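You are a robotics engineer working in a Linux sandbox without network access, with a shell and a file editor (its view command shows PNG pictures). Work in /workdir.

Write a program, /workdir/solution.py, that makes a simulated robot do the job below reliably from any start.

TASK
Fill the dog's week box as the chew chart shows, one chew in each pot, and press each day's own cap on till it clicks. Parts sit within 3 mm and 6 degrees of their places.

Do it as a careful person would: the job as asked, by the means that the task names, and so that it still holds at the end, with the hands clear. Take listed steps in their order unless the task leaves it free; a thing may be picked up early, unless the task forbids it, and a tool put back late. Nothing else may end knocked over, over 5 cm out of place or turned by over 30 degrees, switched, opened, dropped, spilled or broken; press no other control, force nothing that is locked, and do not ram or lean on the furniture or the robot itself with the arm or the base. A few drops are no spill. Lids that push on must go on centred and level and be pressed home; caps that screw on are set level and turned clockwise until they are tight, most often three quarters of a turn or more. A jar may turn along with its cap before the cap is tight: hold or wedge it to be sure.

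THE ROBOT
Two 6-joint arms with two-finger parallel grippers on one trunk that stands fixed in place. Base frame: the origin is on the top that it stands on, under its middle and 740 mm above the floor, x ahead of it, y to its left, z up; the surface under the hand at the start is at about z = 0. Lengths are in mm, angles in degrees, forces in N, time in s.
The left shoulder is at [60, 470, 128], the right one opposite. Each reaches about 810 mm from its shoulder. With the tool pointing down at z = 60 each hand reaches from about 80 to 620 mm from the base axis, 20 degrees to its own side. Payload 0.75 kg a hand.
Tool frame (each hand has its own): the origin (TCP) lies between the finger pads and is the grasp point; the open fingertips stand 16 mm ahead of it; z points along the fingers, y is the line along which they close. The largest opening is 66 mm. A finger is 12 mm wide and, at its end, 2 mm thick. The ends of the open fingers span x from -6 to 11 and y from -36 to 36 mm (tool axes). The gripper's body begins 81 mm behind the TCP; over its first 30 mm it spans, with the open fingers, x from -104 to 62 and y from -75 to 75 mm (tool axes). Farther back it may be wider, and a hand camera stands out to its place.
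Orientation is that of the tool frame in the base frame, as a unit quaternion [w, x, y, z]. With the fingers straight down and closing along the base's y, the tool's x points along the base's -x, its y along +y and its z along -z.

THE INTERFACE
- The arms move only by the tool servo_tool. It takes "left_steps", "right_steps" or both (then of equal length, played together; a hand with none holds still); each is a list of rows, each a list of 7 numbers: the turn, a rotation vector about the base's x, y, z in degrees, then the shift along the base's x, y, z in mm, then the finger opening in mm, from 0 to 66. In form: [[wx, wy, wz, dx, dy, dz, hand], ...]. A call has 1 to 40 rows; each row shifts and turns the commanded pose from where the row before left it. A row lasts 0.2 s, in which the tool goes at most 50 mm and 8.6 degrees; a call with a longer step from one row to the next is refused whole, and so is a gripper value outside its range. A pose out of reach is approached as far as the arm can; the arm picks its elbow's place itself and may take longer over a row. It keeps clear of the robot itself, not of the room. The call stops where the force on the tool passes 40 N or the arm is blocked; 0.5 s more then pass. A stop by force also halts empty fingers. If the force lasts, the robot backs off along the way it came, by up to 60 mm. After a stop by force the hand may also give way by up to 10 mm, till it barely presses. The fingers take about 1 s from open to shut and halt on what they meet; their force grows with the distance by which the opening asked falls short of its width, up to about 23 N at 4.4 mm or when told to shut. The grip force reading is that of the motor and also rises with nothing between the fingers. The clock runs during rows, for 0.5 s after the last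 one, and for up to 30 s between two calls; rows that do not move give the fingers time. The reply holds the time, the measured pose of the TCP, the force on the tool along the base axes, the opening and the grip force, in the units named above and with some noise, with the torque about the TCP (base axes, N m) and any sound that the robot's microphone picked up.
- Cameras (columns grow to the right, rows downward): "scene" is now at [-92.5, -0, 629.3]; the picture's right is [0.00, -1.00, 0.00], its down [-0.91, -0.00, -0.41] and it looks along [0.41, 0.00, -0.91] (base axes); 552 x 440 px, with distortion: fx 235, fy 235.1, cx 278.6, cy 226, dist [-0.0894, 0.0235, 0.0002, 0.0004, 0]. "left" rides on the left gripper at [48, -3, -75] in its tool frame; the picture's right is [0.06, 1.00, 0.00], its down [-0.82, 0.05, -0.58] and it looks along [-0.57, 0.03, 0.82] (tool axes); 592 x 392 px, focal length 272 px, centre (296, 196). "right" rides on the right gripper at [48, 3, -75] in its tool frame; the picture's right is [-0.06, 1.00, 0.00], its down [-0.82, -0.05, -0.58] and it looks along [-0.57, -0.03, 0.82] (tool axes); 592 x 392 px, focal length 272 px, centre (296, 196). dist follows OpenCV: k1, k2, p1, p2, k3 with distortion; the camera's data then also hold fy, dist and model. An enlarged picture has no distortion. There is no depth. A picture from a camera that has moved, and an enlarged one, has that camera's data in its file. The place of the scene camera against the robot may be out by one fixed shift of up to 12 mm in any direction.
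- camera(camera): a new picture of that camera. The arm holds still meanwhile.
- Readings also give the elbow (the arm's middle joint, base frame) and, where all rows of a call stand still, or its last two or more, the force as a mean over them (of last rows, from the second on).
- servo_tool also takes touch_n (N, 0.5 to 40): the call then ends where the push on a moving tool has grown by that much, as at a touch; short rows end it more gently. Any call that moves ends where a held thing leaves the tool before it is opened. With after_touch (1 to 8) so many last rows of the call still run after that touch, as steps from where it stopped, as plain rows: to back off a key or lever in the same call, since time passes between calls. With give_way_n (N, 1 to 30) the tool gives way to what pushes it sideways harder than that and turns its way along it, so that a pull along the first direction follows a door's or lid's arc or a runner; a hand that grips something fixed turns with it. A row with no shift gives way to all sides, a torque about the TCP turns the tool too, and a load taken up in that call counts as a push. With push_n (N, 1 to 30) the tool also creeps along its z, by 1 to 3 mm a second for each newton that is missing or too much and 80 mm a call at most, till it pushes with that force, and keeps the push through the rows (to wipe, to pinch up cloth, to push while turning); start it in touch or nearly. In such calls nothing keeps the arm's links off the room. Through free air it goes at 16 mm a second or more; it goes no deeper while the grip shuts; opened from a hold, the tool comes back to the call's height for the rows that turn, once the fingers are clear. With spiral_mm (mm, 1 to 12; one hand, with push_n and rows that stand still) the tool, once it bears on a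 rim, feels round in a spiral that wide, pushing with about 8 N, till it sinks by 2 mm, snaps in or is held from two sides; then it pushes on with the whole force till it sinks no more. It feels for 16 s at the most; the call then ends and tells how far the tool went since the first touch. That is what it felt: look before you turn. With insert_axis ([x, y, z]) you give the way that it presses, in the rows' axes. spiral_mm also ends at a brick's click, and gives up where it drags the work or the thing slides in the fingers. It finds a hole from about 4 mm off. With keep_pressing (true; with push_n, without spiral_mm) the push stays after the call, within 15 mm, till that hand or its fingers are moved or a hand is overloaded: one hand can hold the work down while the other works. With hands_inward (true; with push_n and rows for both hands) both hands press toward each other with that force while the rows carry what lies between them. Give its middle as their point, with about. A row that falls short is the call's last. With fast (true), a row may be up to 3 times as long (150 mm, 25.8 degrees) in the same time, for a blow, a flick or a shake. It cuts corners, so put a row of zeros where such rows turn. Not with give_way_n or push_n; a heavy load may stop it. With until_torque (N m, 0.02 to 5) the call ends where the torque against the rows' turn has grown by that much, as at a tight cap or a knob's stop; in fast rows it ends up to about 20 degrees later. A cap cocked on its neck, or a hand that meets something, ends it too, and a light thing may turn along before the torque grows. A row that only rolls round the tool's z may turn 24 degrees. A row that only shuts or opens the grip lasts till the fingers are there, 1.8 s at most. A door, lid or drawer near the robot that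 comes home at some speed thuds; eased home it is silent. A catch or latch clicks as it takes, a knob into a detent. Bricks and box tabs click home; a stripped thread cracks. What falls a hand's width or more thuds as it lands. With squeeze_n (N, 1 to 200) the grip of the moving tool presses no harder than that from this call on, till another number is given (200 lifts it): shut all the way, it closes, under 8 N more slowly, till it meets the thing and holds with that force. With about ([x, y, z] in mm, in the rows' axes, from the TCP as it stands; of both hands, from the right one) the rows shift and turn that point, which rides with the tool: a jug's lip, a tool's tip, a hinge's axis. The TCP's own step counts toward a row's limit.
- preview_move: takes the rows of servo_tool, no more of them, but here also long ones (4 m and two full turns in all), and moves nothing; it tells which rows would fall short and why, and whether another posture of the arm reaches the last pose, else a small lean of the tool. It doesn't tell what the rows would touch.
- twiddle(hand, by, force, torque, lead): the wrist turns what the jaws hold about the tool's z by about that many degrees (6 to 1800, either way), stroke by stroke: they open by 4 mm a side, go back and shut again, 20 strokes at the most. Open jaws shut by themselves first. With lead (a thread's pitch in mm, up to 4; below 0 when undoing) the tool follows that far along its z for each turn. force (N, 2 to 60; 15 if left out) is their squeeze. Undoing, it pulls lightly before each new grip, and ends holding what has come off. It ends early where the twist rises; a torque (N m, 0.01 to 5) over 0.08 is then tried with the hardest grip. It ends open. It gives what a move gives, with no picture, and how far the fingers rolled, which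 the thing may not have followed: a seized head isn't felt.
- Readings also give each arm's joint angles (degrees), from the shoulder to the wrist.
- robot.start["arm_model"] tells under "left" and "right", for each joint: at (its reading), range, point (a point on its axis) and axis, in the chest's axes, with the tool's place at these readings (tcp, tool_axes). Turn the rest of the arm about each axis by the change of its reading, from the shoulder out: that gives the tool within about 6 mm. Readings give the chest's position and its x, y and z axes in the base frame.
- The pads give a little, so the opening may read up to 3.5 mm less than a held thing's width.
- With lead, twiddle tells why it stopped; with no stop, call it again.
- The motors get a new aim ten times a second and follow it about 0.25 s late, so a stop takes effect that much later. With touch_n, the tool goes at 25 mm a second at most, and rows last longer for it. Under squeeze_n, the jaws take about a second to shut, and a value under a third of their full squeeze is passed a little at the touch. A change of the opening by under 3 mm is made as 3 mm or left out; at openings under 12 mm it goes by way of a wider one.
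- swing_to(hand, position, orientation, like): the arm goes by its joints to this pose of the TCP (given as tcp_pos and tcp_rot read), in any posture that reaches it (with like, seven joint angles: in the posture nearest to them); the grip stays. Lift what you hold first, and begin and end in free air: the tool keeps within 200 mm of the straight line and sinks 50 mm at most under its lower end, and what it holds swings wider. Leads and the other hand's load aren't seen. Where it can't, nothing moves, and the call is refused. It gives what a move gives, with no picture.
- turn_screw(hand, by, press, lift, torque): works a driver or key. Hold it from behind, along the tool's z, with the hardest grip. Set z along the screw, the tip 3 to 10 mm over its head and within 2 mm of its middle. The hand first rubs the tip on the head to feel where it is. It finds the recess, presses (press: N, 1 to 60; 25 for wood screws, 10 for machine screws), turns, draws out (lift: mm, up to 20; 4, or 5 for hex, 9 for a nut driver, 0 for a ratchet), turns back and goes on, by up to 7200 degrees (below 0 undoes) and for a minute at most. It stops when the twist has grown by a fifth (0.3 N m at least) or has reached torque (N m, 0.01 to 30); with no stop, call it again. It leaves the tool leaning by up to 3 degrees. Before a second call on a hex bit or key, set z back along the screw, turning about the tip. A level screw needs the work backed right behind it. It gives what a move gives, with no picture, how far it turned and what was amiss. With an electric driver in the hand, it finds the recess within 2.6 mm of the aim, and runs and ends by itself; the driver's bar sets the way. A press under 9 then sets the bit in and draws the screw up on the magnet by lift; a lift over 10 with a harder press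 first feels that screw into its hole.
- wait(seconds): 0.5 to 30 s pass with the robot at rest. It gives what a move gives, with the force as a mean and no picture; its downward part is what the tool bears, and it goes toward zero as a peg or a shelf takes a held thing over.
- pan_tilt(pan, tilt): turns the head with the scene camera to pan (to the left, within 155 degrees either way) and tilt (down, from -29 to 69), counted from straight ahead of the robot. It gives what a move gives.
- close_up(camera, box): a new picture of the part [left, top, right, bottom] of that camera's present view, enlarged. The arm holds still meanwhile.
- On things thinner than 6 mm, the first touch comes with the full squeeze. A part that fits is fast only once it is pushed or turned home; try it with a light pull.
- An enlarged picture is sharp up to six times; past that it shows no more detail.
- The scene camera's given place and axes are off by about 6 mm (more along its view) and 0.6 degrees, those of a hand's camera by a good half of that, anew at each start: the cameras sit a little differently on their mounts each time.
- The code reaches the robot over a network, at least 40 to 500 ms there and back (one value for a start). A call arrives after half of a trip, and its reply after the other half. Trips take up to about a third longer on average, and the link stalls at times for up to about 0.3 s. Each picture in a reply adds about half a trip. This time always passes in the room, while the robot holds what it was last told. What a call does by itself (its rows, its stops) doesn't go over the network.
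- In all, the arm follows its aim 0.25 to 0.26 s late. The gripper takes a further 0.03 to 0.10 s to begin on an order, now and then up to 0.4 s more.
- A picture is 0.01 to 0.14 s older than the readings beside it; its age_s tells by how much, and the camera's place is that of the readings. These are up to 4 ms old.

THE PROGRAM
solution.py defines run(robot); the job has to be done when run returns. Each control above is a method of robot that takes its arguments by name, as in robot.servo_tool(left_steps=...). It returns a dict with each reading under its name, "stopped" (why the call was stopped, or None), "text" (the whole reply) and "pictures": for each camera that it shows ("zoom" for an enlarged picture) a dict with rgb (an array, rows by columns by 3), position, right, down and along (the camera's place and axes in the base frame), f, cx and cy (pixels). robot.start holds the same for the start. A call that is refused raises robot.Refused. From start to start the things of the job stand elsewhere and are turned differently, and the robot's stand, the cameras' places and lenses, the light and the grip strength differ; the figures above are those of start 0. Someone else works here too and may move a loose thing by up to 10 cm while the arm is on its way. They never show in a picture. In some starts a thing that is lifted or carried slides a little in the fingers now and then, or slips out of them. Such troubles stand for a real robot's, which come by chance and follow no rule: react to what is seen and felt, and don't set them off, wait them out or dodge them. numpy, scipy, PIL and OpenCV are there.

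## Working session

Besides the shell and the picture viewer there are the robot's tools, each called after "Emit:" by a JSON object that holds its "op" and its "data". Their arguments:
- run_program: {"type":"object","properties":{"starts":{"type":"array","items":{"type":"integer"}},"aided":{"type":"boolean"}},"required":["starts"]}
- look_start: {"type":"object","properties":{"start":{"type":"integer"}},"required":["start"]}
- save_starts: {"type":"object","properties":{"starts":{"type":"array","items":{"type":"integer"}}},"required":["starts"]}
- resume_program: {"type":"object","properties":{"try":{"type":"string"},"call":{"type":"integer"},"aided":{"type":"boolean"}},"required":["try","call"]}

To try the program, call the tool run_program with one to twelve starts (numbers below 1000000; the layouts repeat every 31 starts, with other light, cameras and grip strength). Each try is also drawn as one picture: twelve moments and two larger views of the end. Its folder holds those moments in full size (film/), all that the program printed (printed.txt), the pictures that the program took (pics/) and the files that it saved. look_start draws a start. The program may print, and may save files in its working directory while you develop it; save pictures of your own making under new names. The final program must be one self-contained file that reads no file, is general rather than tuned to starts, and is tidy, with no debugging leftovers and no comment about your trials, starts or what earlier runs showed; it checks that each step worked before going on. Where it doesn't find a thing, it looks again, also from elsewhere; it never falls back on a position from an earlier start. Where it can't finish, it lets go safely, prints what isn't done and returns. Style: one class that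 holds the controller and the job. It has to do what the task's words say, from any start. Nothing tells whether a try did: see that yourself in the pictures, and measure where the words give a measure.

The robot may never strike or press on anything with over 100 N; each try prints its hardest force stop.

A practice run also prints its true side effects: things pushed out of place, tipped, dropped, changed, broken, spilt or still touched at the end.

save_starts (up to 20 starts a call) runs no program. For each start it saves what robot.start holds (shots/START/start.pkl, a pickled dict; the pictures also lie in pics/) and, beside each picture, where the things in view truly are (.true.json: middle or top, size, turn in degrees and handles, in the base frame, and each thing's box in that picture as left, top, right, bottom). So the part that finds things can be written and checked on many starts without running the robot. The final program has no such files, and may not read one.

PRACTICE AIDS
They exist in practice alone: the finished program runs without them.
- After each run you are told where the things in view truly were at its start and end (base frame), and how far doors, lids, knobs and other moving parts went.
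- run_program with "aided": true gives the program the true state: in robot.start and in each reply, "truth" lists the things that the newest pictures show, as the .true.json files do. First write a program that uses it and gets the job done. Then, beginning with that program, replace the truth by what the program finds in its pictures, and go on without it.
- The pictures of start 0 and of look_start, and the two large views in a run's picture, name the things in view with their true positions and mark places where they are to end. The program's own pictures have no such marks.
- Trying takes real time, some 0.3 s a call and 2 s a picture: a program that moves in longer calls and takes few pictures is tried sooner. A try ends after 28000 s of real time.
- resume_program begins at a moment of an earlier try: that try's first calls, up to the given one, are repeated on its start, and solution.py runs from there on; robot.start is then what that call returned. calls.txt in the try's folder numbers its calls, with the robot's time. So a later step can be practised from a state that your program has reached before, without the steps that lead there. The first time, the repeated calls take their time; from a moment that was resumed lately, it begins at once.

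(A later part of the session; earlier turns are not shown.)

View /workdir/dev/ov0.png

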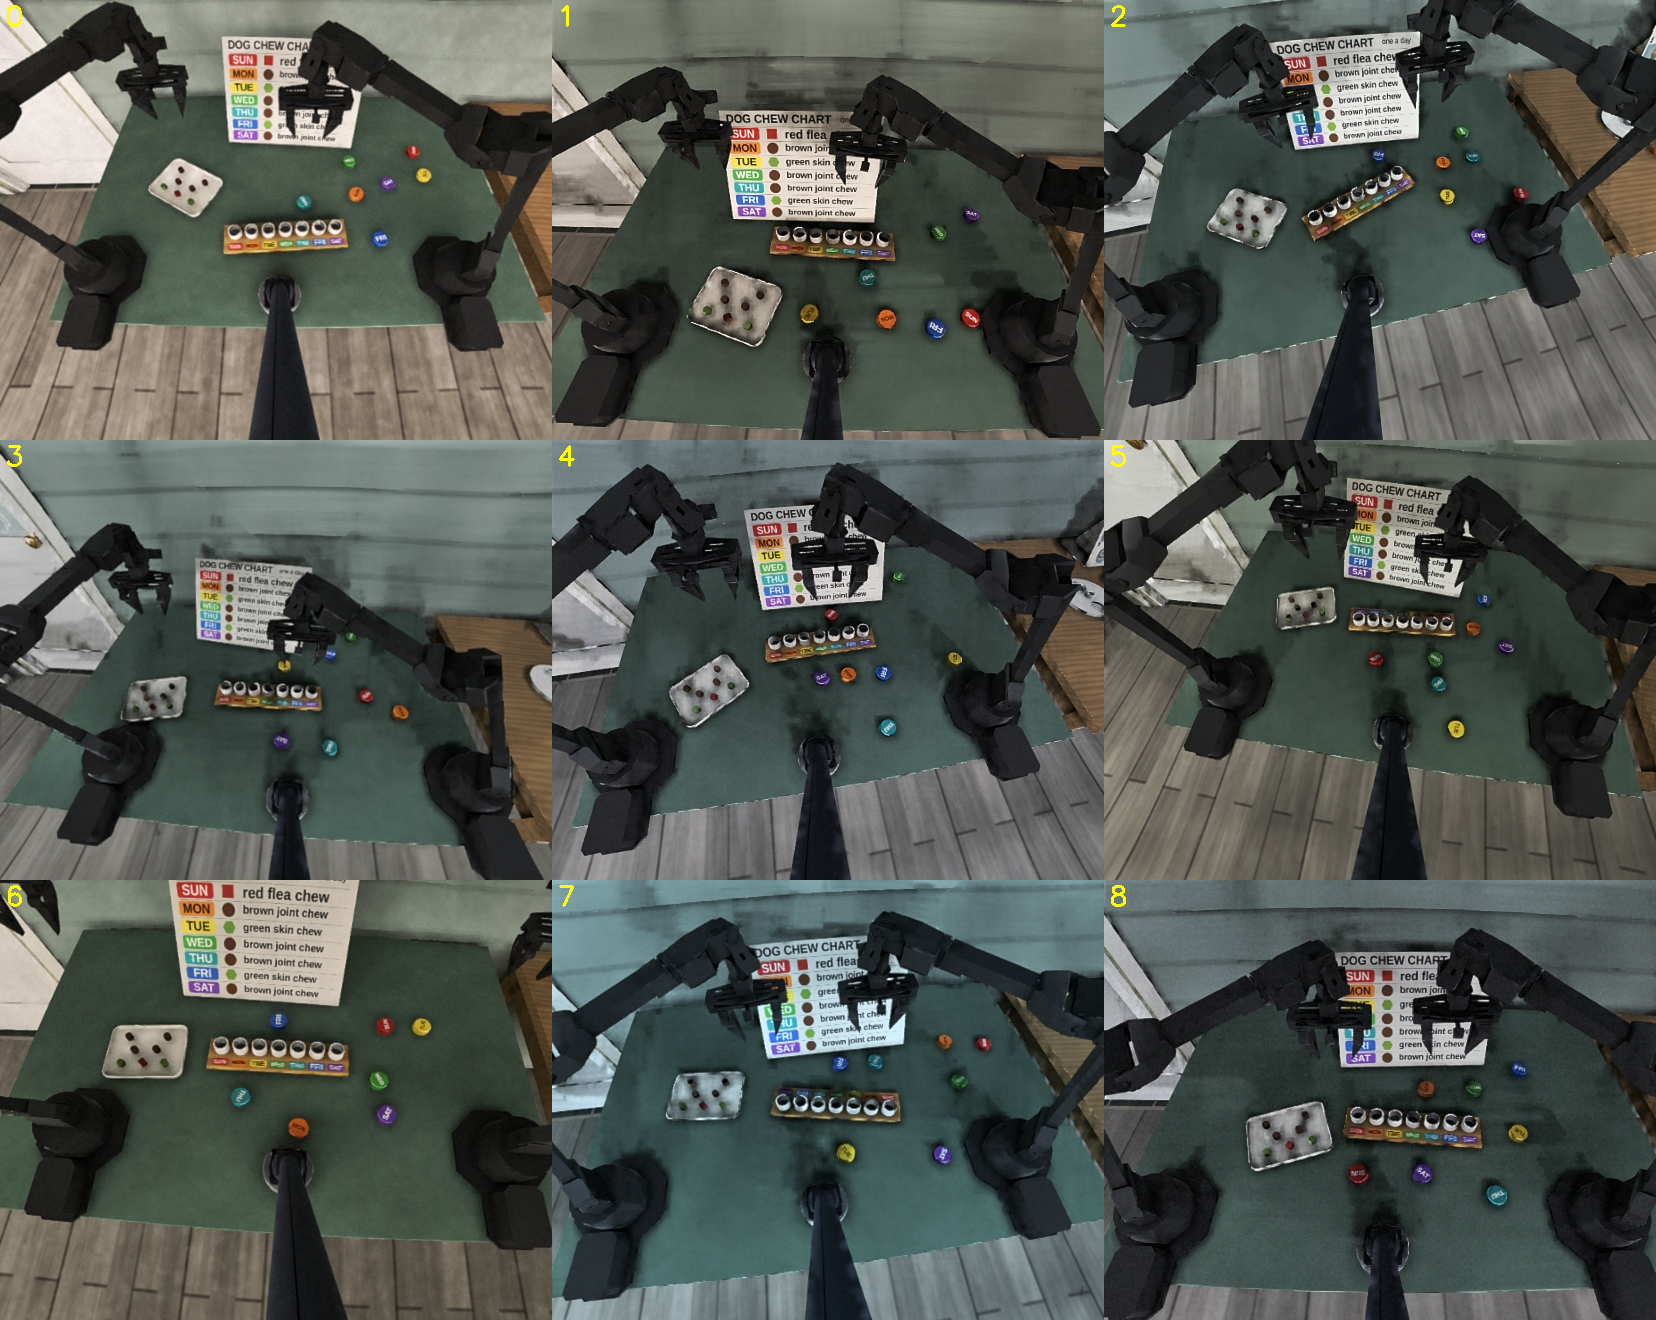

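View /workdir/dev/ov1.png

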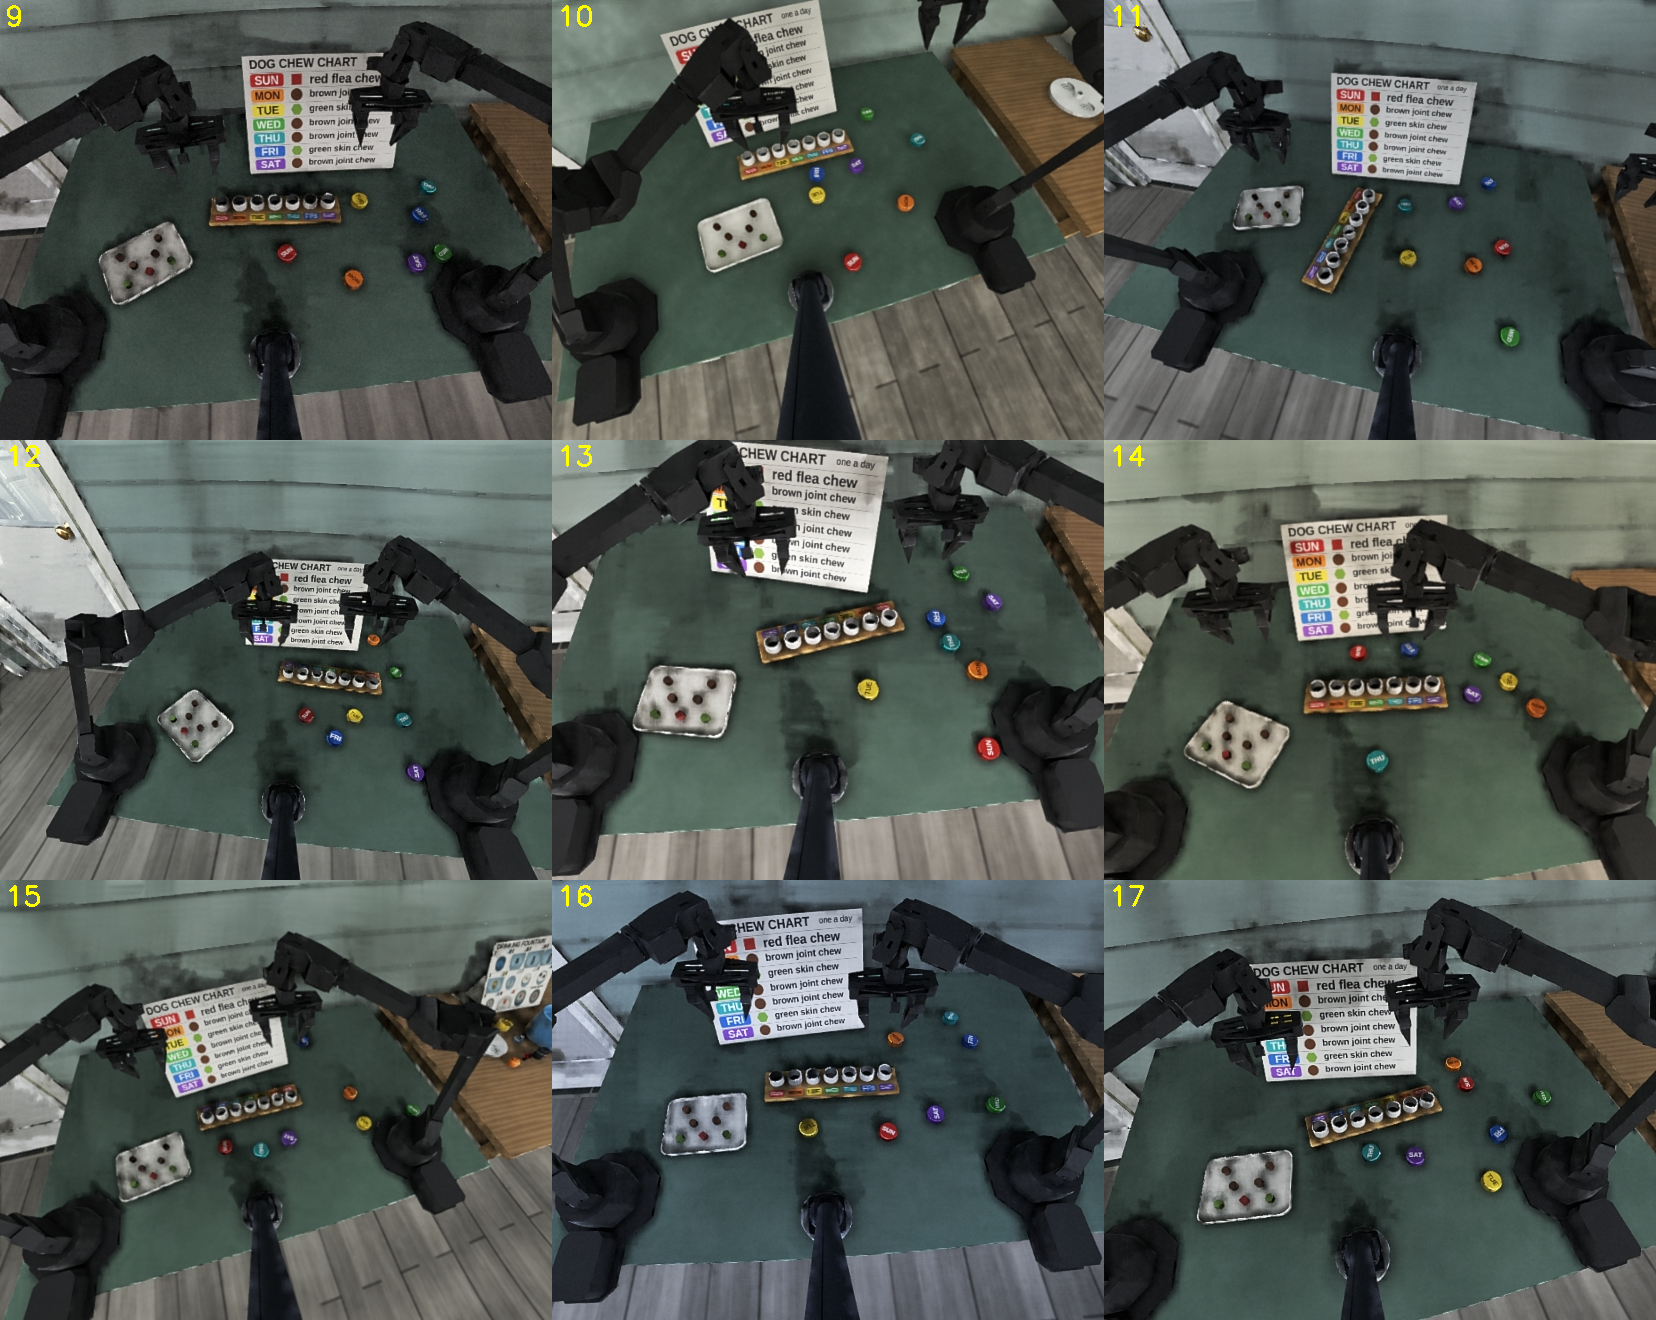

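View /workdir/dev/ov2.png

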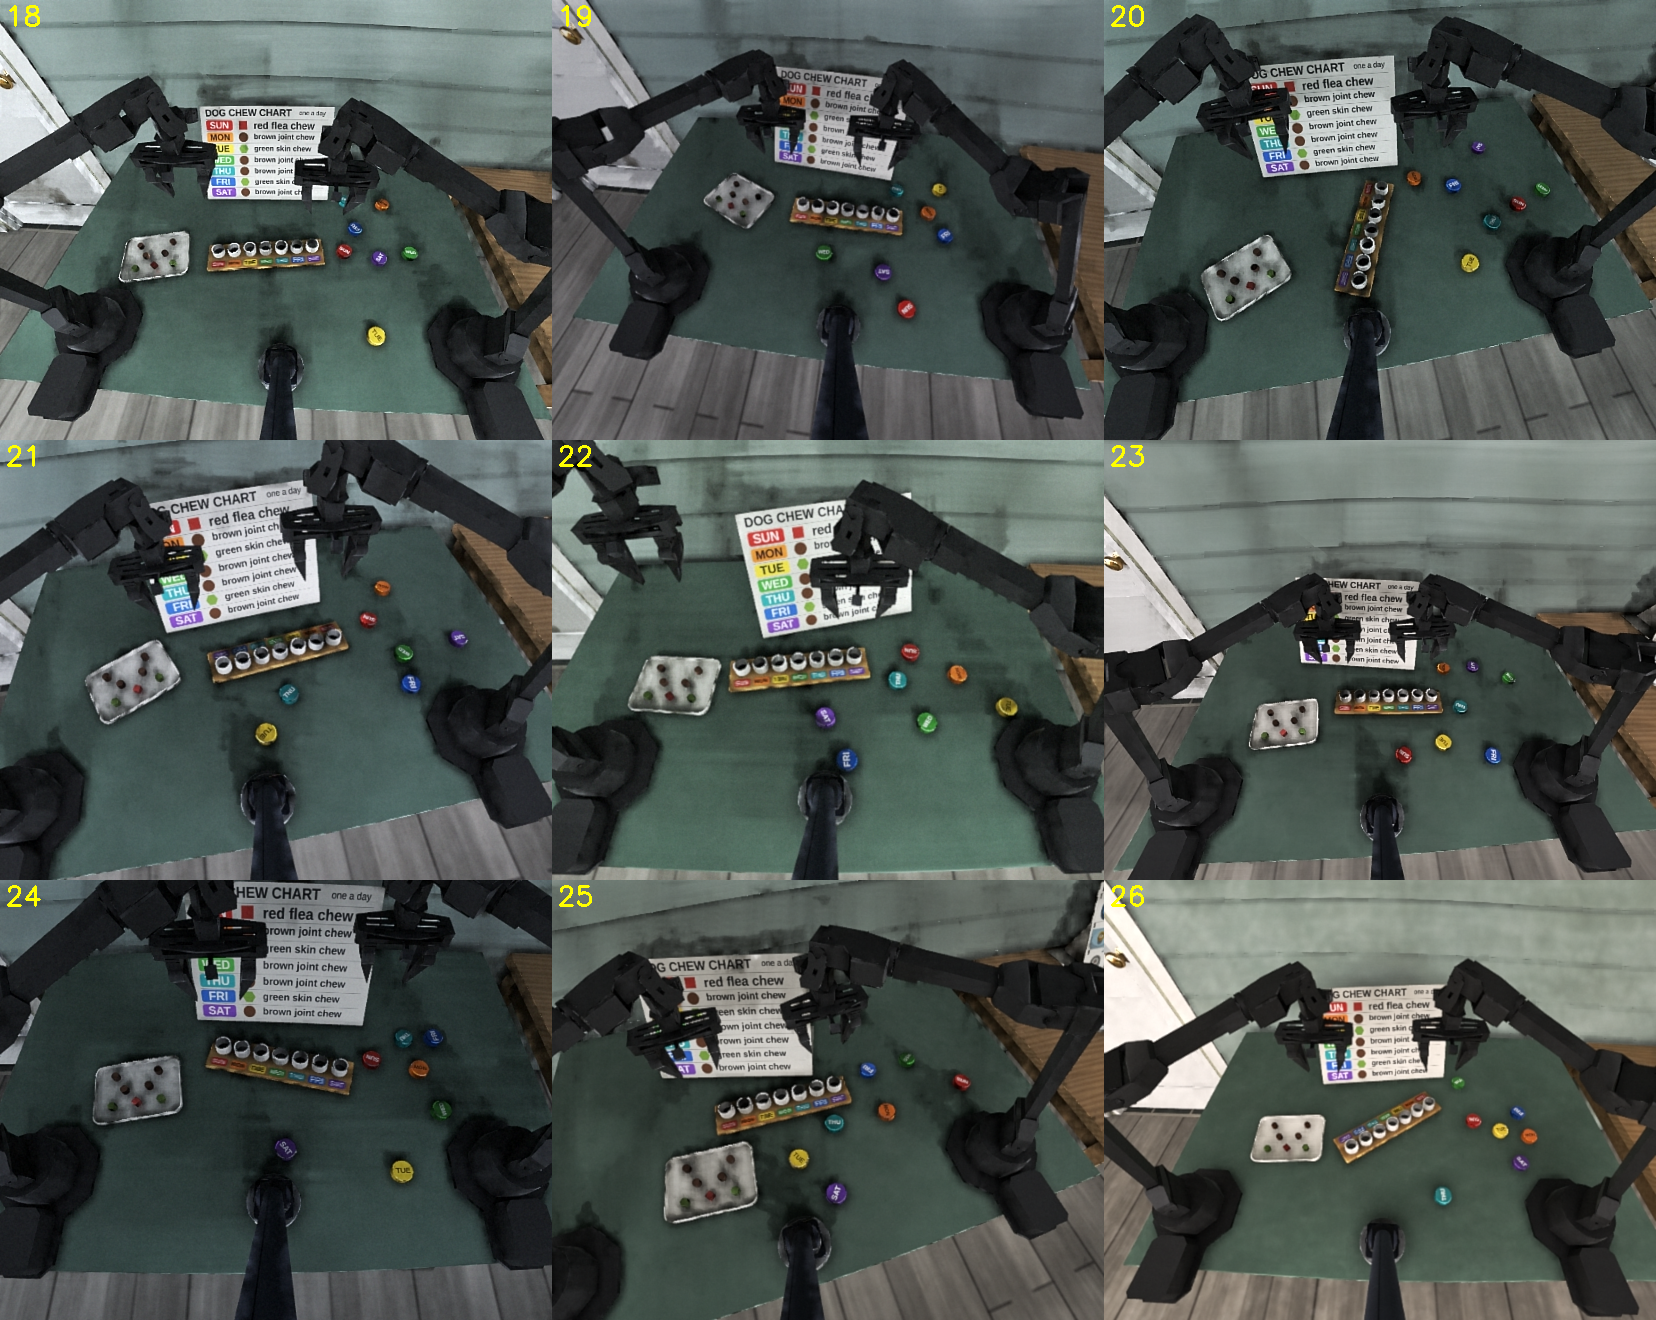

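```bash
cd /workdir; cat > dev/base.py <<'E'
import numpy as np, cv2, pickle, json
from scipy.spatial.transform import Rotation as Rot
def qR(q): return Rot.from_quat([q[1],q[2],q[3],q[0]]).as_matrix()
def down(yaw):
    return Rot.from_euler('z',yaw,degrees=True).as_matrix()@np.diag([-1.,1,-1])
class B:
    def __init__(s,robot):
        s.r=robot; s.last=robot.start; s.grip={'left':66,'right':66}; s.log=[]
    def pose(s,h): return np.array(s.last[h+'_tcp_pos']),qR(s.last[h+'_tcp_rot'])
    def rec(s,tag,rep):
        s.log.append((tag,rep)); pickle.dump(s.log,open('log.pkl','wb')); return rep
    def rows(s,h,dp,dw,n=None,step=35,grip=None):
        if grip is not None: s.grip[h]=grip
        n=n or int(max(1,np.ceil(np.linalg.norm(dp)/step),np.ceil(np.linalg.norm(dw)/7)))
        return [[*map(float,np.array(dw)/n),*map(float,np.array(dp)/n),s.grip[h]]]*n
    def servo(s,h,rows,tag='',**k):
        s.last=s.r.servo_tool(**{h+'_steps':rows},**k); s.rec(tag,s.last)
        p,R=s.pose(h)
        print(tag,h,'t',s.last['time_s'],p,np.round(Rot.from_matrix(R@down(0).T).as_rotvec(degrees=True),2),'F',s.last[h+'_force'],'w',s.last[h+'_gripper_width'],s.last[h+'_grip_force'],s.last['stopped'],list(s.last.get('pictures',{})))
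        return s.last
    def goto(s,h,p,R,tag='',**k):
        p0,R0=s.pose(h)
        dw=Rot.from_matrix(R@R0.T).as_rotvec(degrees=True)
        print('  goto',np.round(p,1))
        return s.servo(h,s.rows(h,np.array(p)-p0,dw),tag,**k)
    def cam(s,c,tag=''): return s.rec(tag,s.r.camera(camera=c))
    def zoom(s,c,box,tag=''): return s.rec(tag,s.r.close_up(camera=c,box=box))
E
cat dev/base.py > solution.py; cat >> solution.py <<'E'
def run(robot):
    b=B(robot)
    T={t['name']:t for t in robot.start['truth']} if isinstance(robot.start['truth'],list) else robot.start['truth']
    print(type(robot.start['truth']), list(T))
    r=b.goto('right',[330,-420,230],down(0)); print(r['text']); print(r.keys())
    b.goto('right',[330,-420,230],down(0))
    b.servo('right',[[0]*6+[66]]*2)
    b.servo('right',[[0]*6+[66]]*2)
    r=b.cam('scene'); print(r['text'],r.keys())
    r=b.zoom('scene',[215,185,355,295]); print(r['text'],{k:(v if k!='rgb' else v.shape) for k,v in r['pictures']['zoom'].items()})
    b.zoom('scene',[140,150,232,224])
    b.zoom('scene',[210,25,370,155])
    b.zoom('scene',[335,135,445,215])
    b.goto('right',[301,-234,100],down(0))
    b.cam('right')
    b.goto('right',[301,-234,40],down(0))
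    b.cam('right')
    r=b.zoom('right',[200,60,400,200]);print(r['text'],{k:(v if k!='rgb' else v.shape) for k,v in r['pictures']['zoom'].items()})
    b.goto('right',[301,-234,140],down(0))
    b.goto('right',[175,-100,140],down(93))
    b.cam('right')
    b.goto('right',[175,-100,70],down(93))
    b.cam('right')
    b.zoom('right',[180,20,420,200])
    b.goto('left',[320,280,100],down(0))
    b.cam('left')
    b.goto('left',[318,290,50],down(0))
    b.cam('left')
E
```

```text
(no output)
```

Emit:
{"op": "run_program", "data": {"starts": [0], "aided": true}}

```text
start 0: the program ran to its end; ended at 18 s after 24 calls; force stops 0; side effects: none; picture: runs/004_start0/film.png
truly, at the start (base frame, mm): week box middle [163.0, -16.0, 18.0], turned -87.0 degrees; flea chew middle [300.0, 313.0, 12.0], turned -120.0 degrees; joint chew middle [318.0, 270.0, 12.0], turned -95.0 degrees; skin chew middle [326.0, 361.0, 12.0], turned -70.0 degrees; joint chew middle [345.0, 319.0, 12.0], turned -45.0 degrees; joint chew middle [340.0, 233.0, 12.0], turned -20.0 degrees; skin chew middle [271.0, 266.0, 12.0], turned 5.0 degrees; joint chew middle [390.0, 319.0, 12.0], turned 30.0 degrees; sunday cap middle [477.0, -459.0, 8.0], turned -14.0 degrees; monday cap middle [301.0, -234.0, 8.0], turned 150.0 degrees; tuesday cap middle [378.0, -472.0, 8.0], turned 163.0 degrees; wednesday cap middle [426.0, -227.0, 8.0], turned -75.0 degrees; thursday cap middle [271.0, -73.0, 8.0], turned 32.0 degrees; friday cap middle [154.0, -282.0, 8.0], turned -75.0 degrees; saturday cap middle [341.0, -341.0, 8.0], turned -69.0 degrees; chew dish middle [331.0, 295.0, 6.0], turned -120.0 degrees
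truly, at the end (base frame, mm): week box middle [163.0, -16.0, 18.0], turned -87.0 degrees; flea chew middle [300.0, 313.0, 12.0], turned -120.0 degrees; joint chew middle [318.0, 270.0, 12.0], turned -95.0 degrees; skin chew middle [326.0, 361.0, 12.0], turned -70.0 degrees; joint chew middle [345.0, 319.0, 12.0], turned -45.0 degrees; joint chew middle [340.0, 233.0, 12.0], turned -20.0 degrees; skin chew middle [271.0, 266.0, 12.0], turned 5.0 degrees; joint chew middle [390.0, 319.0, 12.0], turned 30.0 degrees; sunday cap middle [477.0, -459.0, 8.0], turned -14.0 degrees; monday cap middle [301.0, -234.0, 8.0], turned 150.0 degrees; wednesday cap middle [426.0, -227.0, 8.0], turned -75.0 degrees; thursday cap middle [271.0, -73.0, 8.0], turned 32.0 degrees; friday cap middle [154.0, -282.0, 8.0], turned -75.0 degrees; chew dish middle [331.0, 295.0, 6.0], turned -120.0 degrees; chew chart middle [600.0, -40.0, 133.0], turned -94.0 degrees
 0.0, 105.1, 0.7, 90.2, 9.8]
right_elbow: [39.9, -474.3, 433.0]
right joints allow a turn about the tool's z of: [160.0, -180.0]
chest position: [-0.0, 0.0, 128.0]
chest axes: [[1.0, 0.0, 0.0], [0.0, 1.0, 0.0], [0.0, 0.0, 1.0]]
head pan, tilt: [0.0, 65.5]
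dict_keys(['stopped', 'text', 'time_s', 'left_tcp_pos', 'left_tcp_rot', 'left_force', 'left_ft_torque', 'left_gripper_width', 'left_grip_force', 'left_joint angles', 'left_elbow', 'right_tcp_pos', 'right_tcp_rot', 'right_force', 'right_ft_torque', 'right_gripper_width', 'right_grip_force', 'right_joint angles', 'right_elbow', "right joints allow a turn about the tool's z of", 'chest position', 'chest axes', 'head pan, tilt', 'truth', 'pictures'])
  goto [ 330 -420  230]
 right t 3.4 [ 329.4 -421.8  231. ] [ 0.46  0.34 -0.11] F [10.2, 0.2, 5.0] w 66.0 0.1 None []
 right t 4.3 [ 329.1 -421.8  230.8] [ 0.46  0.34 -0.11] F [8.3, 0.7, 2.5] w 66.0 0.1 None []
 right t 5.3 [ 329.  -421.8  230.8] [ 0.46  0.34 -0.11] F [8.7, 0.6, 3.0] w 66.0 0.1 None []
taken dict_keys(['stopped', 'text', 'taken', 'truth', 'pictures'])
3.88 times; it has an f, cx and cy of its own {'position': array([-92.5,  -0. , 629.3]), 'right': array([ 1.e-04, -1.e+00,  0.e+00]), 'down': array([-9.098e-01, -1.000e-04, -4.150e-01]), 'along': array([ 0.415 ,  0.    , -0.9098]), 'f': 912.4, 'cx': 250.5, 'cy': 165.8, 'age_s': 0.107, 'rgb': (443, 552, 3)}
  goto [ 301 -234  100]
 right t 7.7 [ 294.2 -239.4  102.9] [-0.57 -0.8  -0.11] F [-6.9, -6.8, -1.6] w 66.0 0.0 None []
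  goto [ 301 -234   40]
 right t 8.7 [ 304.2 -227.9   46.6] [ 0.46 -1.03  0.46] F [1.5, 2.1, 4.6] w 66.0 0.1 None []
2.80 times; it has an f, cx and cy of its own {'position': array([ 254.2, -225.3,  119.8]), 'right': array([0.0497, 0.9988, 0.0074]), 'down': array([ 0.8065, -0.0444,  0.5896]), 'along': array([ 0.5892, -0.0233, -0.8077]), 'f': 761.8, 'cx': 284.8, 'cy': 380.8, 'age_s': 0.09, 'rgb': (392, 592, 3)}
  goto [ 301 -234  140]
 right t 10.1 [ 298.6 -236.9  122.1] [-1.72  1.95 -0.34] F [-1.1, 0.6, -6.0] w 66.0 0.1 None []
  goto [ 175 -100  140]
 right t 13.5 [ 177.8 -100.6  151.5] [ 2.56  1.15 92.82] F [-3.2, -11.4, -2.9] w 66.0 0.1 None []
  goto [ 175 -100   70]
 right t 14.7 [177.1 -97.8  75. ] [ 0.64 -0.77 93.16] F [0.3, 1.7, 4.6] w 66.0 0.2 None []
  goto [320 280 100]
 left t 16.5 [320.1 280.9  99.4] [0.57 0.57 0.11] F [9.1, -6.0, -0.4] w 66.0 0.1 None []
  goto [318 290  50]
 left t 17.6 [316.9 288.8  59.9] [-1.03 -1.37 -0.11] F [0.5, -1.1, 5.4] w 66.0 0.1 None []
```

```bash
cd /workdir; ls runs/004_start0 runs/004_start0/pics; head -30 runs/004_start0/printed.txt; cat runs/004_start0/calls.txt | cut -c1-200
cat > dev/mont.py <<'E'
import sys,cv2,numpy as np
def mont(files,cols=3,w=None):
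    ims=[cv2.imread(f) if isinstance(f,str) else f for f in files]
    if w: ims=[cv2.resize(i,(w,int(i.shape[0]*w/i.shape[1])),interpolation=cv2.INTER_AREA) for i in ims]
    H=max(i.shape[0] for i in ims); W=max(i.shape[1] for i in ims)
    out=np.zeros((H*((len(ims)+cols-1)//cols),W*cols,3),np.uint8)
    for k,i in enumerate(ims):
        y,x=k//cols*H,k%cols*W
        out[y:y+i.shape[0],x:x+i.shape[1]]=i
        if isinstance(files[k],str): cv2.putText(out,files[k].split('/')[-1][:-4],(x+3,y+14),0,0.45,(0,255,255),1)
    return out
if __name__=='__main__':
    cols=int(sys.argv[1]); w=int(sys.argv[2]) or None
    cv2.imwrite('dev/m.png',mont(sys.argv[3:],cols,w))
E
python3 dev/mont.py 2 0 runs/004_start0/pics/*zoom*.png
```

```text
runs/004_start0:
calls.txt
film
film.png
log.pkl
pics
printed.txt
solution.py

runs/004_start0/pics:
000_left.json
000_left.png
000_right.json
000_right.png
000_scene.json
000_scene.png
006_scene.json
006_scene.png
007_zoom.json
007_zoom.png
008_zoom.json
008_zoom.png
009_zoom.json
009_zoom.png
010_zoom.json
010_zoom.png
012_right.json
012_right.png
014_right.json
014_right.png
015_zoom.json
015_zoom.png
019_right.json
019_right.png
021_right.json
021_right.png
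022_zoom.json
022_zoom.png
024_left.json
024_left.png
026_left.json
026_left.png
<class 'list'> ['week box', 'flea chew', 'joint chew', 'skin chew', 'sunday cap', 'monday cap', 'tuesday cap', 'wednesday cap', 'thursday cap', 'friday cap', 'saturday cap', 'chew dish']
  goto [ 330 -420  230]
 right t 2.6 [ 334.  -419.5  233.2] [0.57 0.34 0.  ] F [9.8, 2.8, 4.8] w 66.0 0.2 None []
time_s: 2.6
left_tcp_pos: [415.1, 283.3, 216.1]
left_tcp_rot: [-0.005, 0.001, 1.0, 0.004]
left_force: [0.7, -0.6, 1.0]
left_ft_torque: [0.02, 0.04, 0.0]
left_gripper_width: 66.0
left_grip_force: 0.1
left_joint angles: [27.8, 8.6, 0.0, 81.4, -0.1, 90.7, 27.7]
left_elbow: [152.2, 421.9, 416.0]
right_tcp_pos: [334.0, -419.5, 233.2]
right_tcp_rot: [-0.003, 0.0, 1.0, 0.005]
right_force: [9.8, 2.8, 4.8]
right_ft_torque: [0.02, -0.29, -0.02]
right_gripper_width: 66.0
right_grip_force: 0.2
right_joint angles: [9.9, -15.1, 0.0, 105.1, 0.7, 90.2, 9.8]
right_elbow: [39.9, -474.3, 433.0]
right joints allow a turn about the tool's z of: [160.0, -180.0]
chest position: [-0.0, 0.0, 128.0]
chest axes: [[1.0, 0.0, 0.0], [0.0, 1.0, 0.0], [0.0, 0.0, 1.0]]
head pan, tilt: [0.0, 65.5]
dict_keys(['stopped', 'text', 'time_s', 'left_tcp_pos', 'left_tcp_rot', 'left_force', 'left_ft_torque', 'left_gripper_width', 'left_grip_force', 'left_joint angles', 'left_elbow', 'right_tcp_pos', 'right_tcp_rot', 'right_force', 'right_ft_torque', 'right_gripper_width', 'right_grip_force', 'right_joint angles', 'right_elbow', "right joints allow a turn about the tool's z of", 'chest position', 'chest axes', 'head pan, tilt', 'truth', 'pictures'])
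  goto [ 330 -420  230]
 right t 3.4 [ 329.4 -421.8  231. ] [ 0.46  0.34 -0.11] F [10.2, 0.2, 5.0] w 66.0 0.1 None []
 right t 4.3 [ 329.1 -421.8  230.8] [ 0.46  0.34 -0.11] F [8.3, 0.7, 2.5] w 66.0 0.1 None []
 right t 5.3 [ 329.  -421.8  230.8] [ 0.46  0.34 -0.11] F [8.7, 0.6, 3.0] w 66.0 0.1 None []
taken dict_keys(['stopped', 'text', 'taken', 'truth', 'pictures'])
1 2.6 s servo_tool
2 3.4 s servo_tool
3 4.3 s servo_tool
4 5.3 s servo_tool
5 5.3 s camera
6 5.4 s close_up
7 5.5 s close_up
8 5.6 s close_up
9 5.7 s close_up
10 7.7 s servo_tool
11 7.7 s camera
12 8.7 s servo_tool
13 8.8 s camera
14 8.9 s close_up
15 10.1 s servo_tool
16 13.5 s servo_tool
17 13.5 s camera
18 14.7 s servo_tool
19 14.8 s camera
20 14.9 s close_up
21 16.5 s servo_tool
22 16.6 s camera
23 17.6 s servo_tool
24 17.7 s camera
```

View /workdir/dev/m.png

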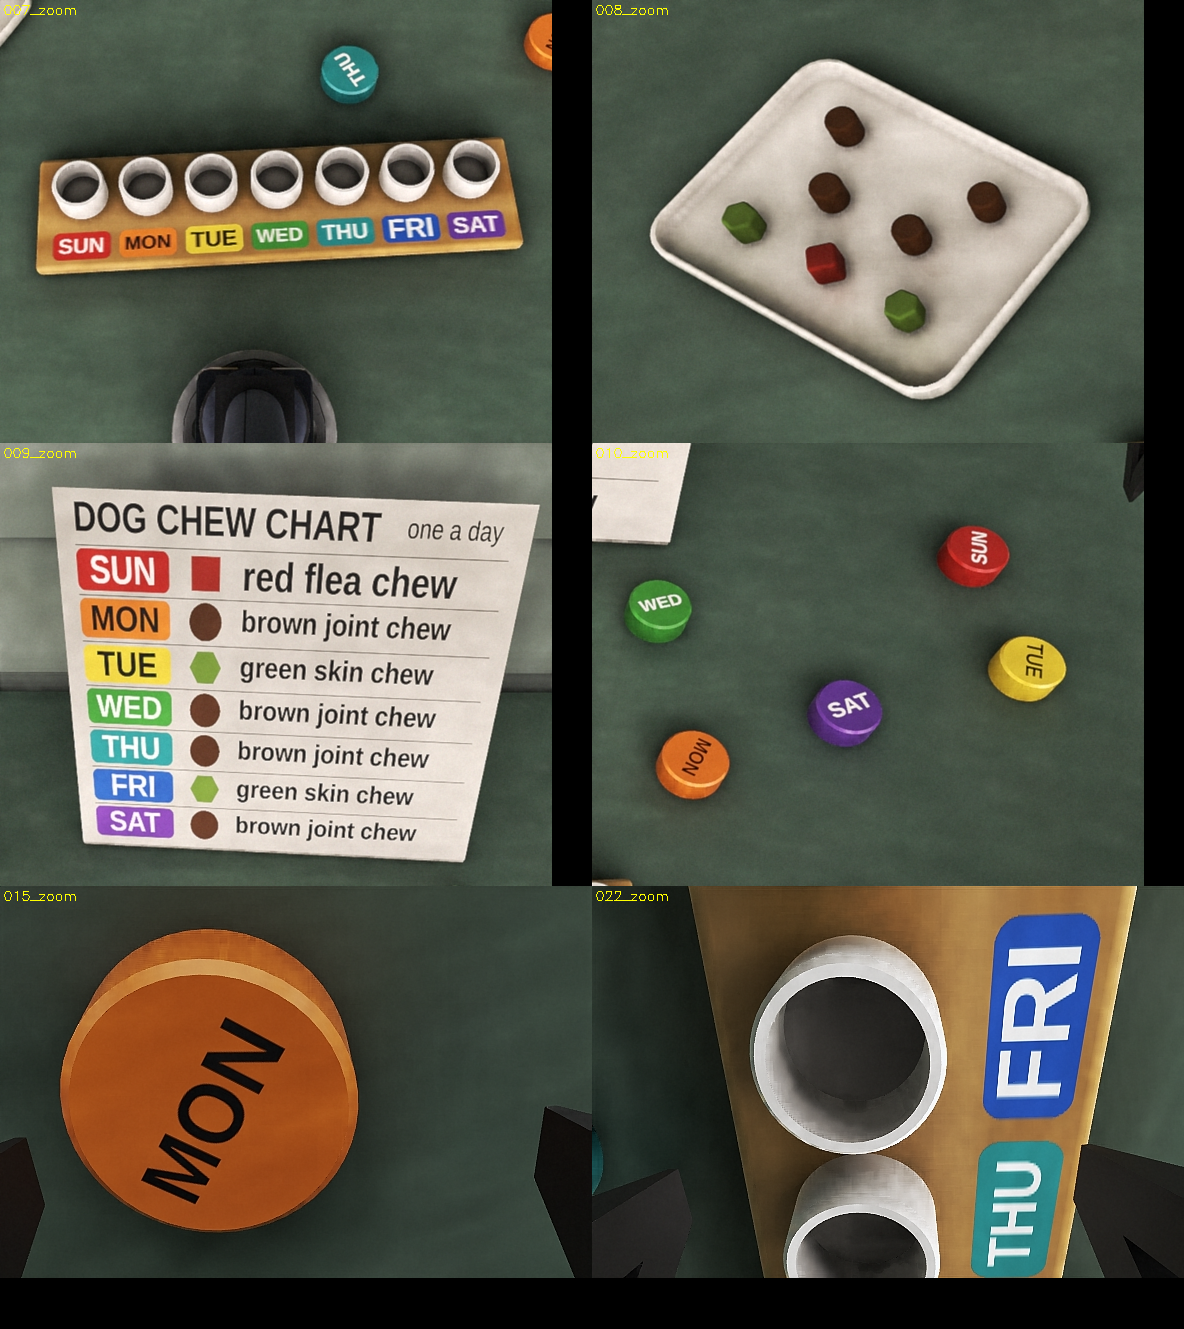

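```bash
cd /workdir; P=runs/004_start0/pics; python3 dev/mont.py 2 0 $P/012_right.png $P/014_right.png $P/019_right.png $P/021_right.png $P/024_left.png $P/026_left.png; python3 - <<'E'
import pickle
L=pickle.load(open('runs/004_start0/log.pkl','rb'))
print([ (t['name'],t['centre']) for t in L[-1][1]['truth']][:3])
print(L[-2][1]['truth'])
E
```

```text
[('week box', [163.0, -16.0, 18.0]), ('flea chew', [300.0, 313.0, 12.0]), ('joint chew', [318.0, 270.0, 12.0])]
[{'name': 'week box', 'centre': [163.0, -16.0, 18.0], 'size': [340.0, 85.0, 36.0], 'yaw': -87.0, 'tilt': 0, 'foot_top_z': [0.0, 36.0]}, {'name': 'flea chew', 'centre': [300.0, 313.0, 12.0], 'size': [20.0, 20.0, 16.0], 'yaw': -120.0, 'tilt': 0, 'foot_top_z': [4.0, 20.0]}, {'name': 'joint chew', 'centre': [318.0, 270.0, 12.0], 'size': [18.0, 18.0, 16.0], 'yaw': -95.0, 'tilt': 0, 'foot_top_z': [4.0, 20.0]}, {'name': 'skin chew', 'centre': [326.0, 361.0, 12.0], 'size': [19.0, 17.0, 16.0], 'yaw': -70.0, 'tilt': 0, 'foot_top_z': [4.0, 20.0]}, {'name': 'joint chew', 'centre': [345.0, 319.0, 12.0], 'size': [18.0, 18.0, 16.0], 'yaw': -45.0, 'tilt': 0, 'foot_top_z': [4.0, 20.0]}, {'name': 'joint chew', 'centre': [340.0, 233.0, 12.0], 'size': [18.0, 18.0, 16.0], 'yaw': -20.0, 'tilt': 0, 'foot_top_z': [4.0, 20.0]}, {'name': 'skin chew', 'centre': [271.0, 266.0, 12.0], 'size': [19.0, 17.0, 16.0], 'yaw': 5.0, 'tilt': 0, 'foot_top_z': [4.0, 20.0]}, {'name': 'joint chew', 'centre': [390.0, 319.0, 12.0], 'size': [18.0, 18.0, 16.0], 'yaw': 30.0, 'tilt': 0, 'foot_top_z': [4.0, 20.0]}, {'name': 'sunday cap', 'centre': [477.0, -459.0, 8.0], 'size': [43.0, 43.0, 16.0], 'yaw': -14.0, 'tilt': 0, 'foot_top_z': [0.0, 16.0]}, {'name': 'monday cap', 'centre': [301.0, -234.0, 8.0], 'size': [43.0, 43.0, 16.0], 'yaw': 150.0, 'tilt': 0, 'foot_top_z':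 [0.0, 16.0]}, {'name': 'tuesday cap', 'centre': [378.0, -472.0, 8.0], 'size': [43.0, 43.0, 16.0], 'yaw': 163.0, 'tilt': 0, 'foot_top_z': [0.0, 16.0]}, {'name': 'wednesday cap', 'centre': [426.0, -227.0, 8.0], 'size': [43.0, 43.0, 16.0], 'yaw': -75.0, 'tilt': 0, 'foot_top_z': [0.0, 16.0]}, {'name': 'thursday cap', 'centre': [271.0, -73.0, 8.0], 'size': [43.0, 43.0, 16.0], 'yaw': 32.0, 'tilt': 0, 'foot_top_z': [0.0, 16.0]}, {'name': 'friday cap', 'centre': [154.0, -282.0, 8.0], 'size': [43.0, 43.0, 16.0], 'yaw': -75.0, 'tilt': 0, 'foot_top_z': [0.0, 16.0]}, {'name': 'saturday cap', 'centre': [341.0, -341.0, 8.0], 'size': [43.0, 43.0, 16.0], 'yaw': -69.0, 'tilt': 0, 'foot_top_z': [0.0, 16.0]}, {'name': 'chew dish', 'centre': [331.0, 295.0, 6.0], 'size': [200.0, 150.0, 12.0], 'yaw': -120.0, 'tilt': 0, 'foot_top_z': [0.0, 12.0]}]
```

View /workdir/dev/m.png

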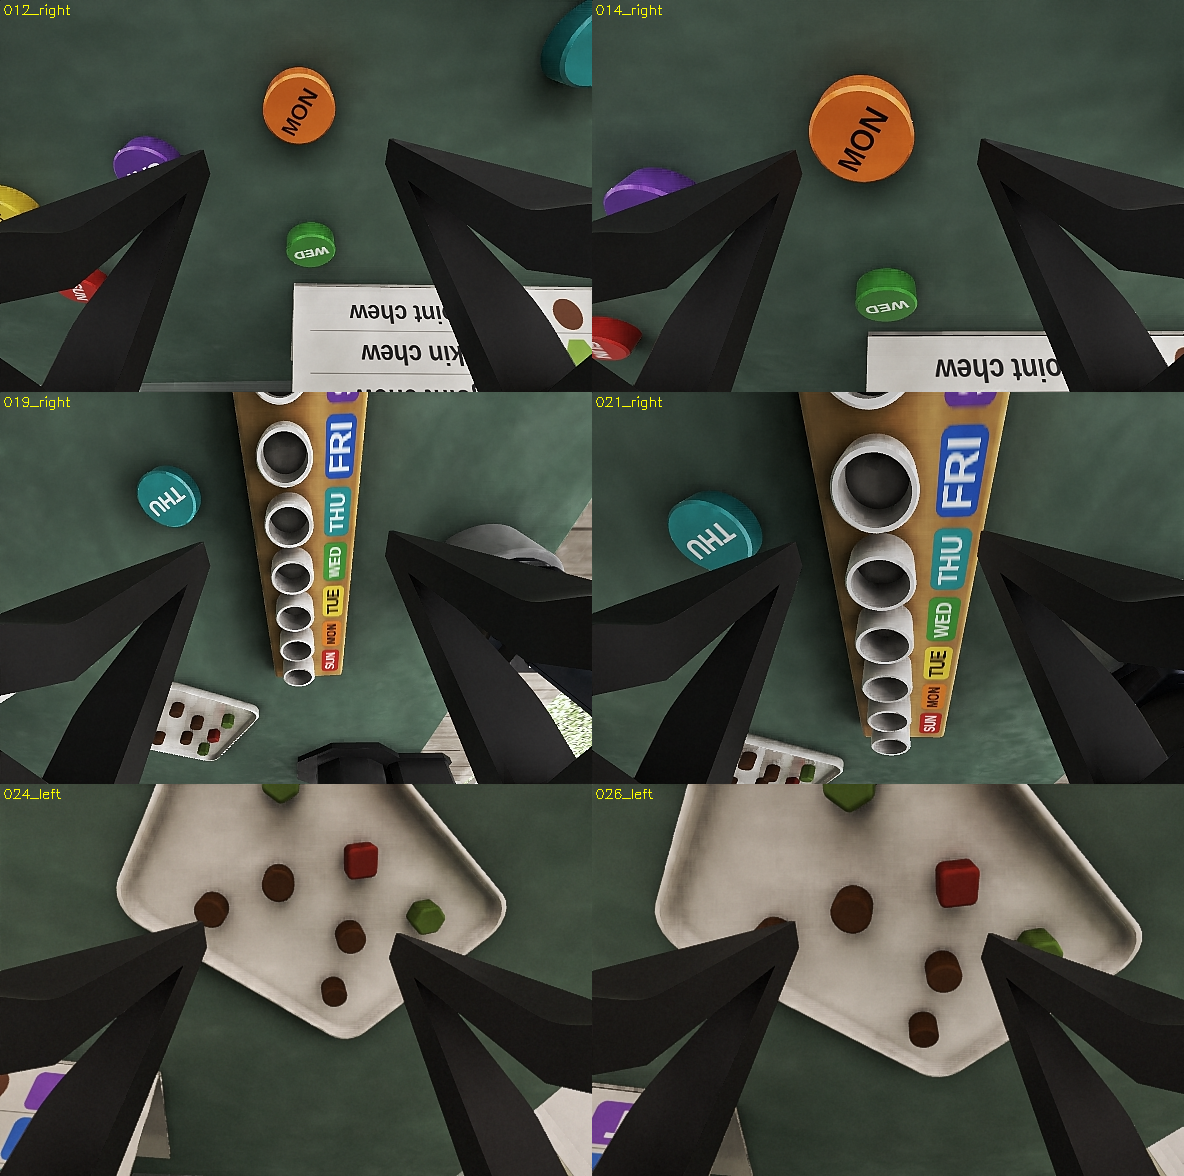

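View /workdir/runs/004_start0/film.png

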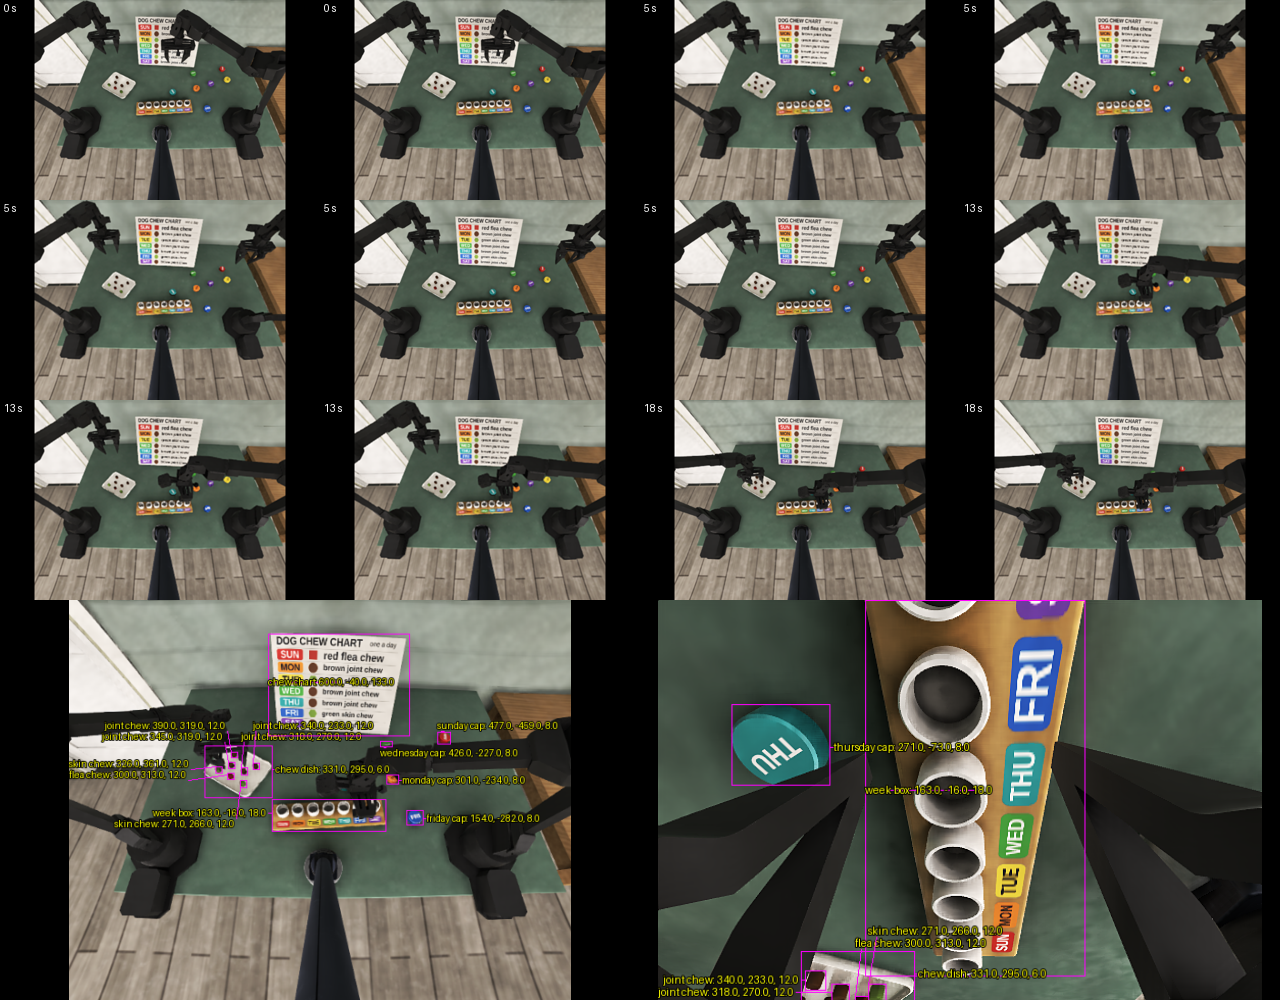

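```bash
cd /workdir; cat > dev/g1.py <<'E'
import pickle,numpy as np,cv2
L=pickle.load(open('runs/004_start0/log.pkl','rb'))
P=[p for t,r in L for p in r.get('pictures',{}).values()]
z=P[1]
def bp(p,u,v,h):
    d=p['along']+p['right']*(u-p['cx'])/p['f']+p['down']*(v-p['cy'])/p['f']
    return p['position']+d*(h-p['position'][2])/d[2]
a=np.radians(-87);X=np.array([np.cos(a),np.sin(a),0]);Y=np.array([-np.sin(a),np.cos(a),0])
def loc(q): q=q-[163,-16,0]; return np.round([q@X,q@Y],1)
for u,v in [(42,162),(502,139),(522,243),(37,268)]: print(loc(bp(z,u,v,10)))
for u,v in [(80,183),(146,179),(211,175),(276,172),(341,169),(407,166),(472,163)]: print(loc(bp(z,u,v,36)))
for u,v in [(81,246),(147,242),(214,239),(279,236),(345,232),(411,229),(476,225),(53,235),(110,257)]: print(loc(bp(z,u,v,10)))
E
python3 dev/g1.py
cat dev/base.py > solution.py; cat >> solution.py <<'E'
def run(robot):
    b=B(robot)
    def pv(h,p,R):
        p0,R0=b.pose(h)
        dw=Rot.from_matrix(R@R0.T).as_rotvec(degrees=True)
        up=np.array([p[0],p[1],200])-p0
        try:
            r=robot.preview_move(**{h+'_steps':[[*map(float,dw),*map(float,up),66],[0,0,0,0,0,float(p[2]-200),66]]})
            print(p,{k:v for k,v in r.items() if k not in('truth','pictures')})
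        except robot.Refused as e: print('refused',e)
    pv('right',[330,40,50],down(90))
    pv('right',[330,80,50],down(90))
    for y in (-90,-45,0,45,90,135): 
        print(y); pv('right',[77,-43,22],down(y))
    for y in (-90,-45,0,45,90,135): 
        print(y); pv('right',[29,-336,22],down(y))
    for y in (-90,-45,0,45,90): 
        print(y); pv('right',[167,-558,22],down(y))
    b.goto('left',[330,420,230],down(0))
    b.goto('right',[185,-150,160],down(93))
    def shots():
        b.cam('right')
    shots()
    b.zoom('right',[150,0,446,196]); b.zoom('right',[200,140,400,280])
    b.goto('right',[185,-150,80],down(93)); shots()
    b.zoom('right',[180,0,420,160]); b.zoom('right',[200,140,400,280])
    b.goto('right',[185,-40,80],down(93)); shots()
    b.zoom('right',[180,0,420,160]); b.zoom('right',[200,140,400,280])
    b.goto('right',[185,-40,130],down(93))
    b.goto('right',[140,-150,130],down(40));shots()
    b.zoom('right',[150,0,446,196]);
    R=Rot.from_euler('y',-35,degrees=True).as_matrix()
    b.goto('right',[260,-120,130],down(93))
    b.goto('right',[260,-120,90],down(170));shots()
    b.zoom('right',[150,100,446,296]);
    b.goto('right',[260,-120,150],down(93))
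    b.goto('right',[300,-150,150],down(0))
    for w in (66,50,40,30,20,0):
        b.grip['right']=w
        b.servo('right',[[0]*6+[w]]*2); b.cam('right'); b.zoom('right',[180,100,412,240])
E
```

```text
[-170.   39.]
[176.5  40.1]
[177.  -43.3]
[-170.1  -43.9]
[-136.5    8.9]
[-89.8   9.5]
[-43.6  10.2]
[ 2.7 10.1]
[49.2 10.1]
[96.5  9.9]
[143.2   9.9]
[-139.3  -29. ]
[-92.  -28.4]
[-43.8 -28.7]
[  3.  -28.8]
[ 50.8 -28.2]
[ 98.7 -28.4]
[146.1 -27.8]
[-159.7  -19.5]
[-118.4  -38.4]
```

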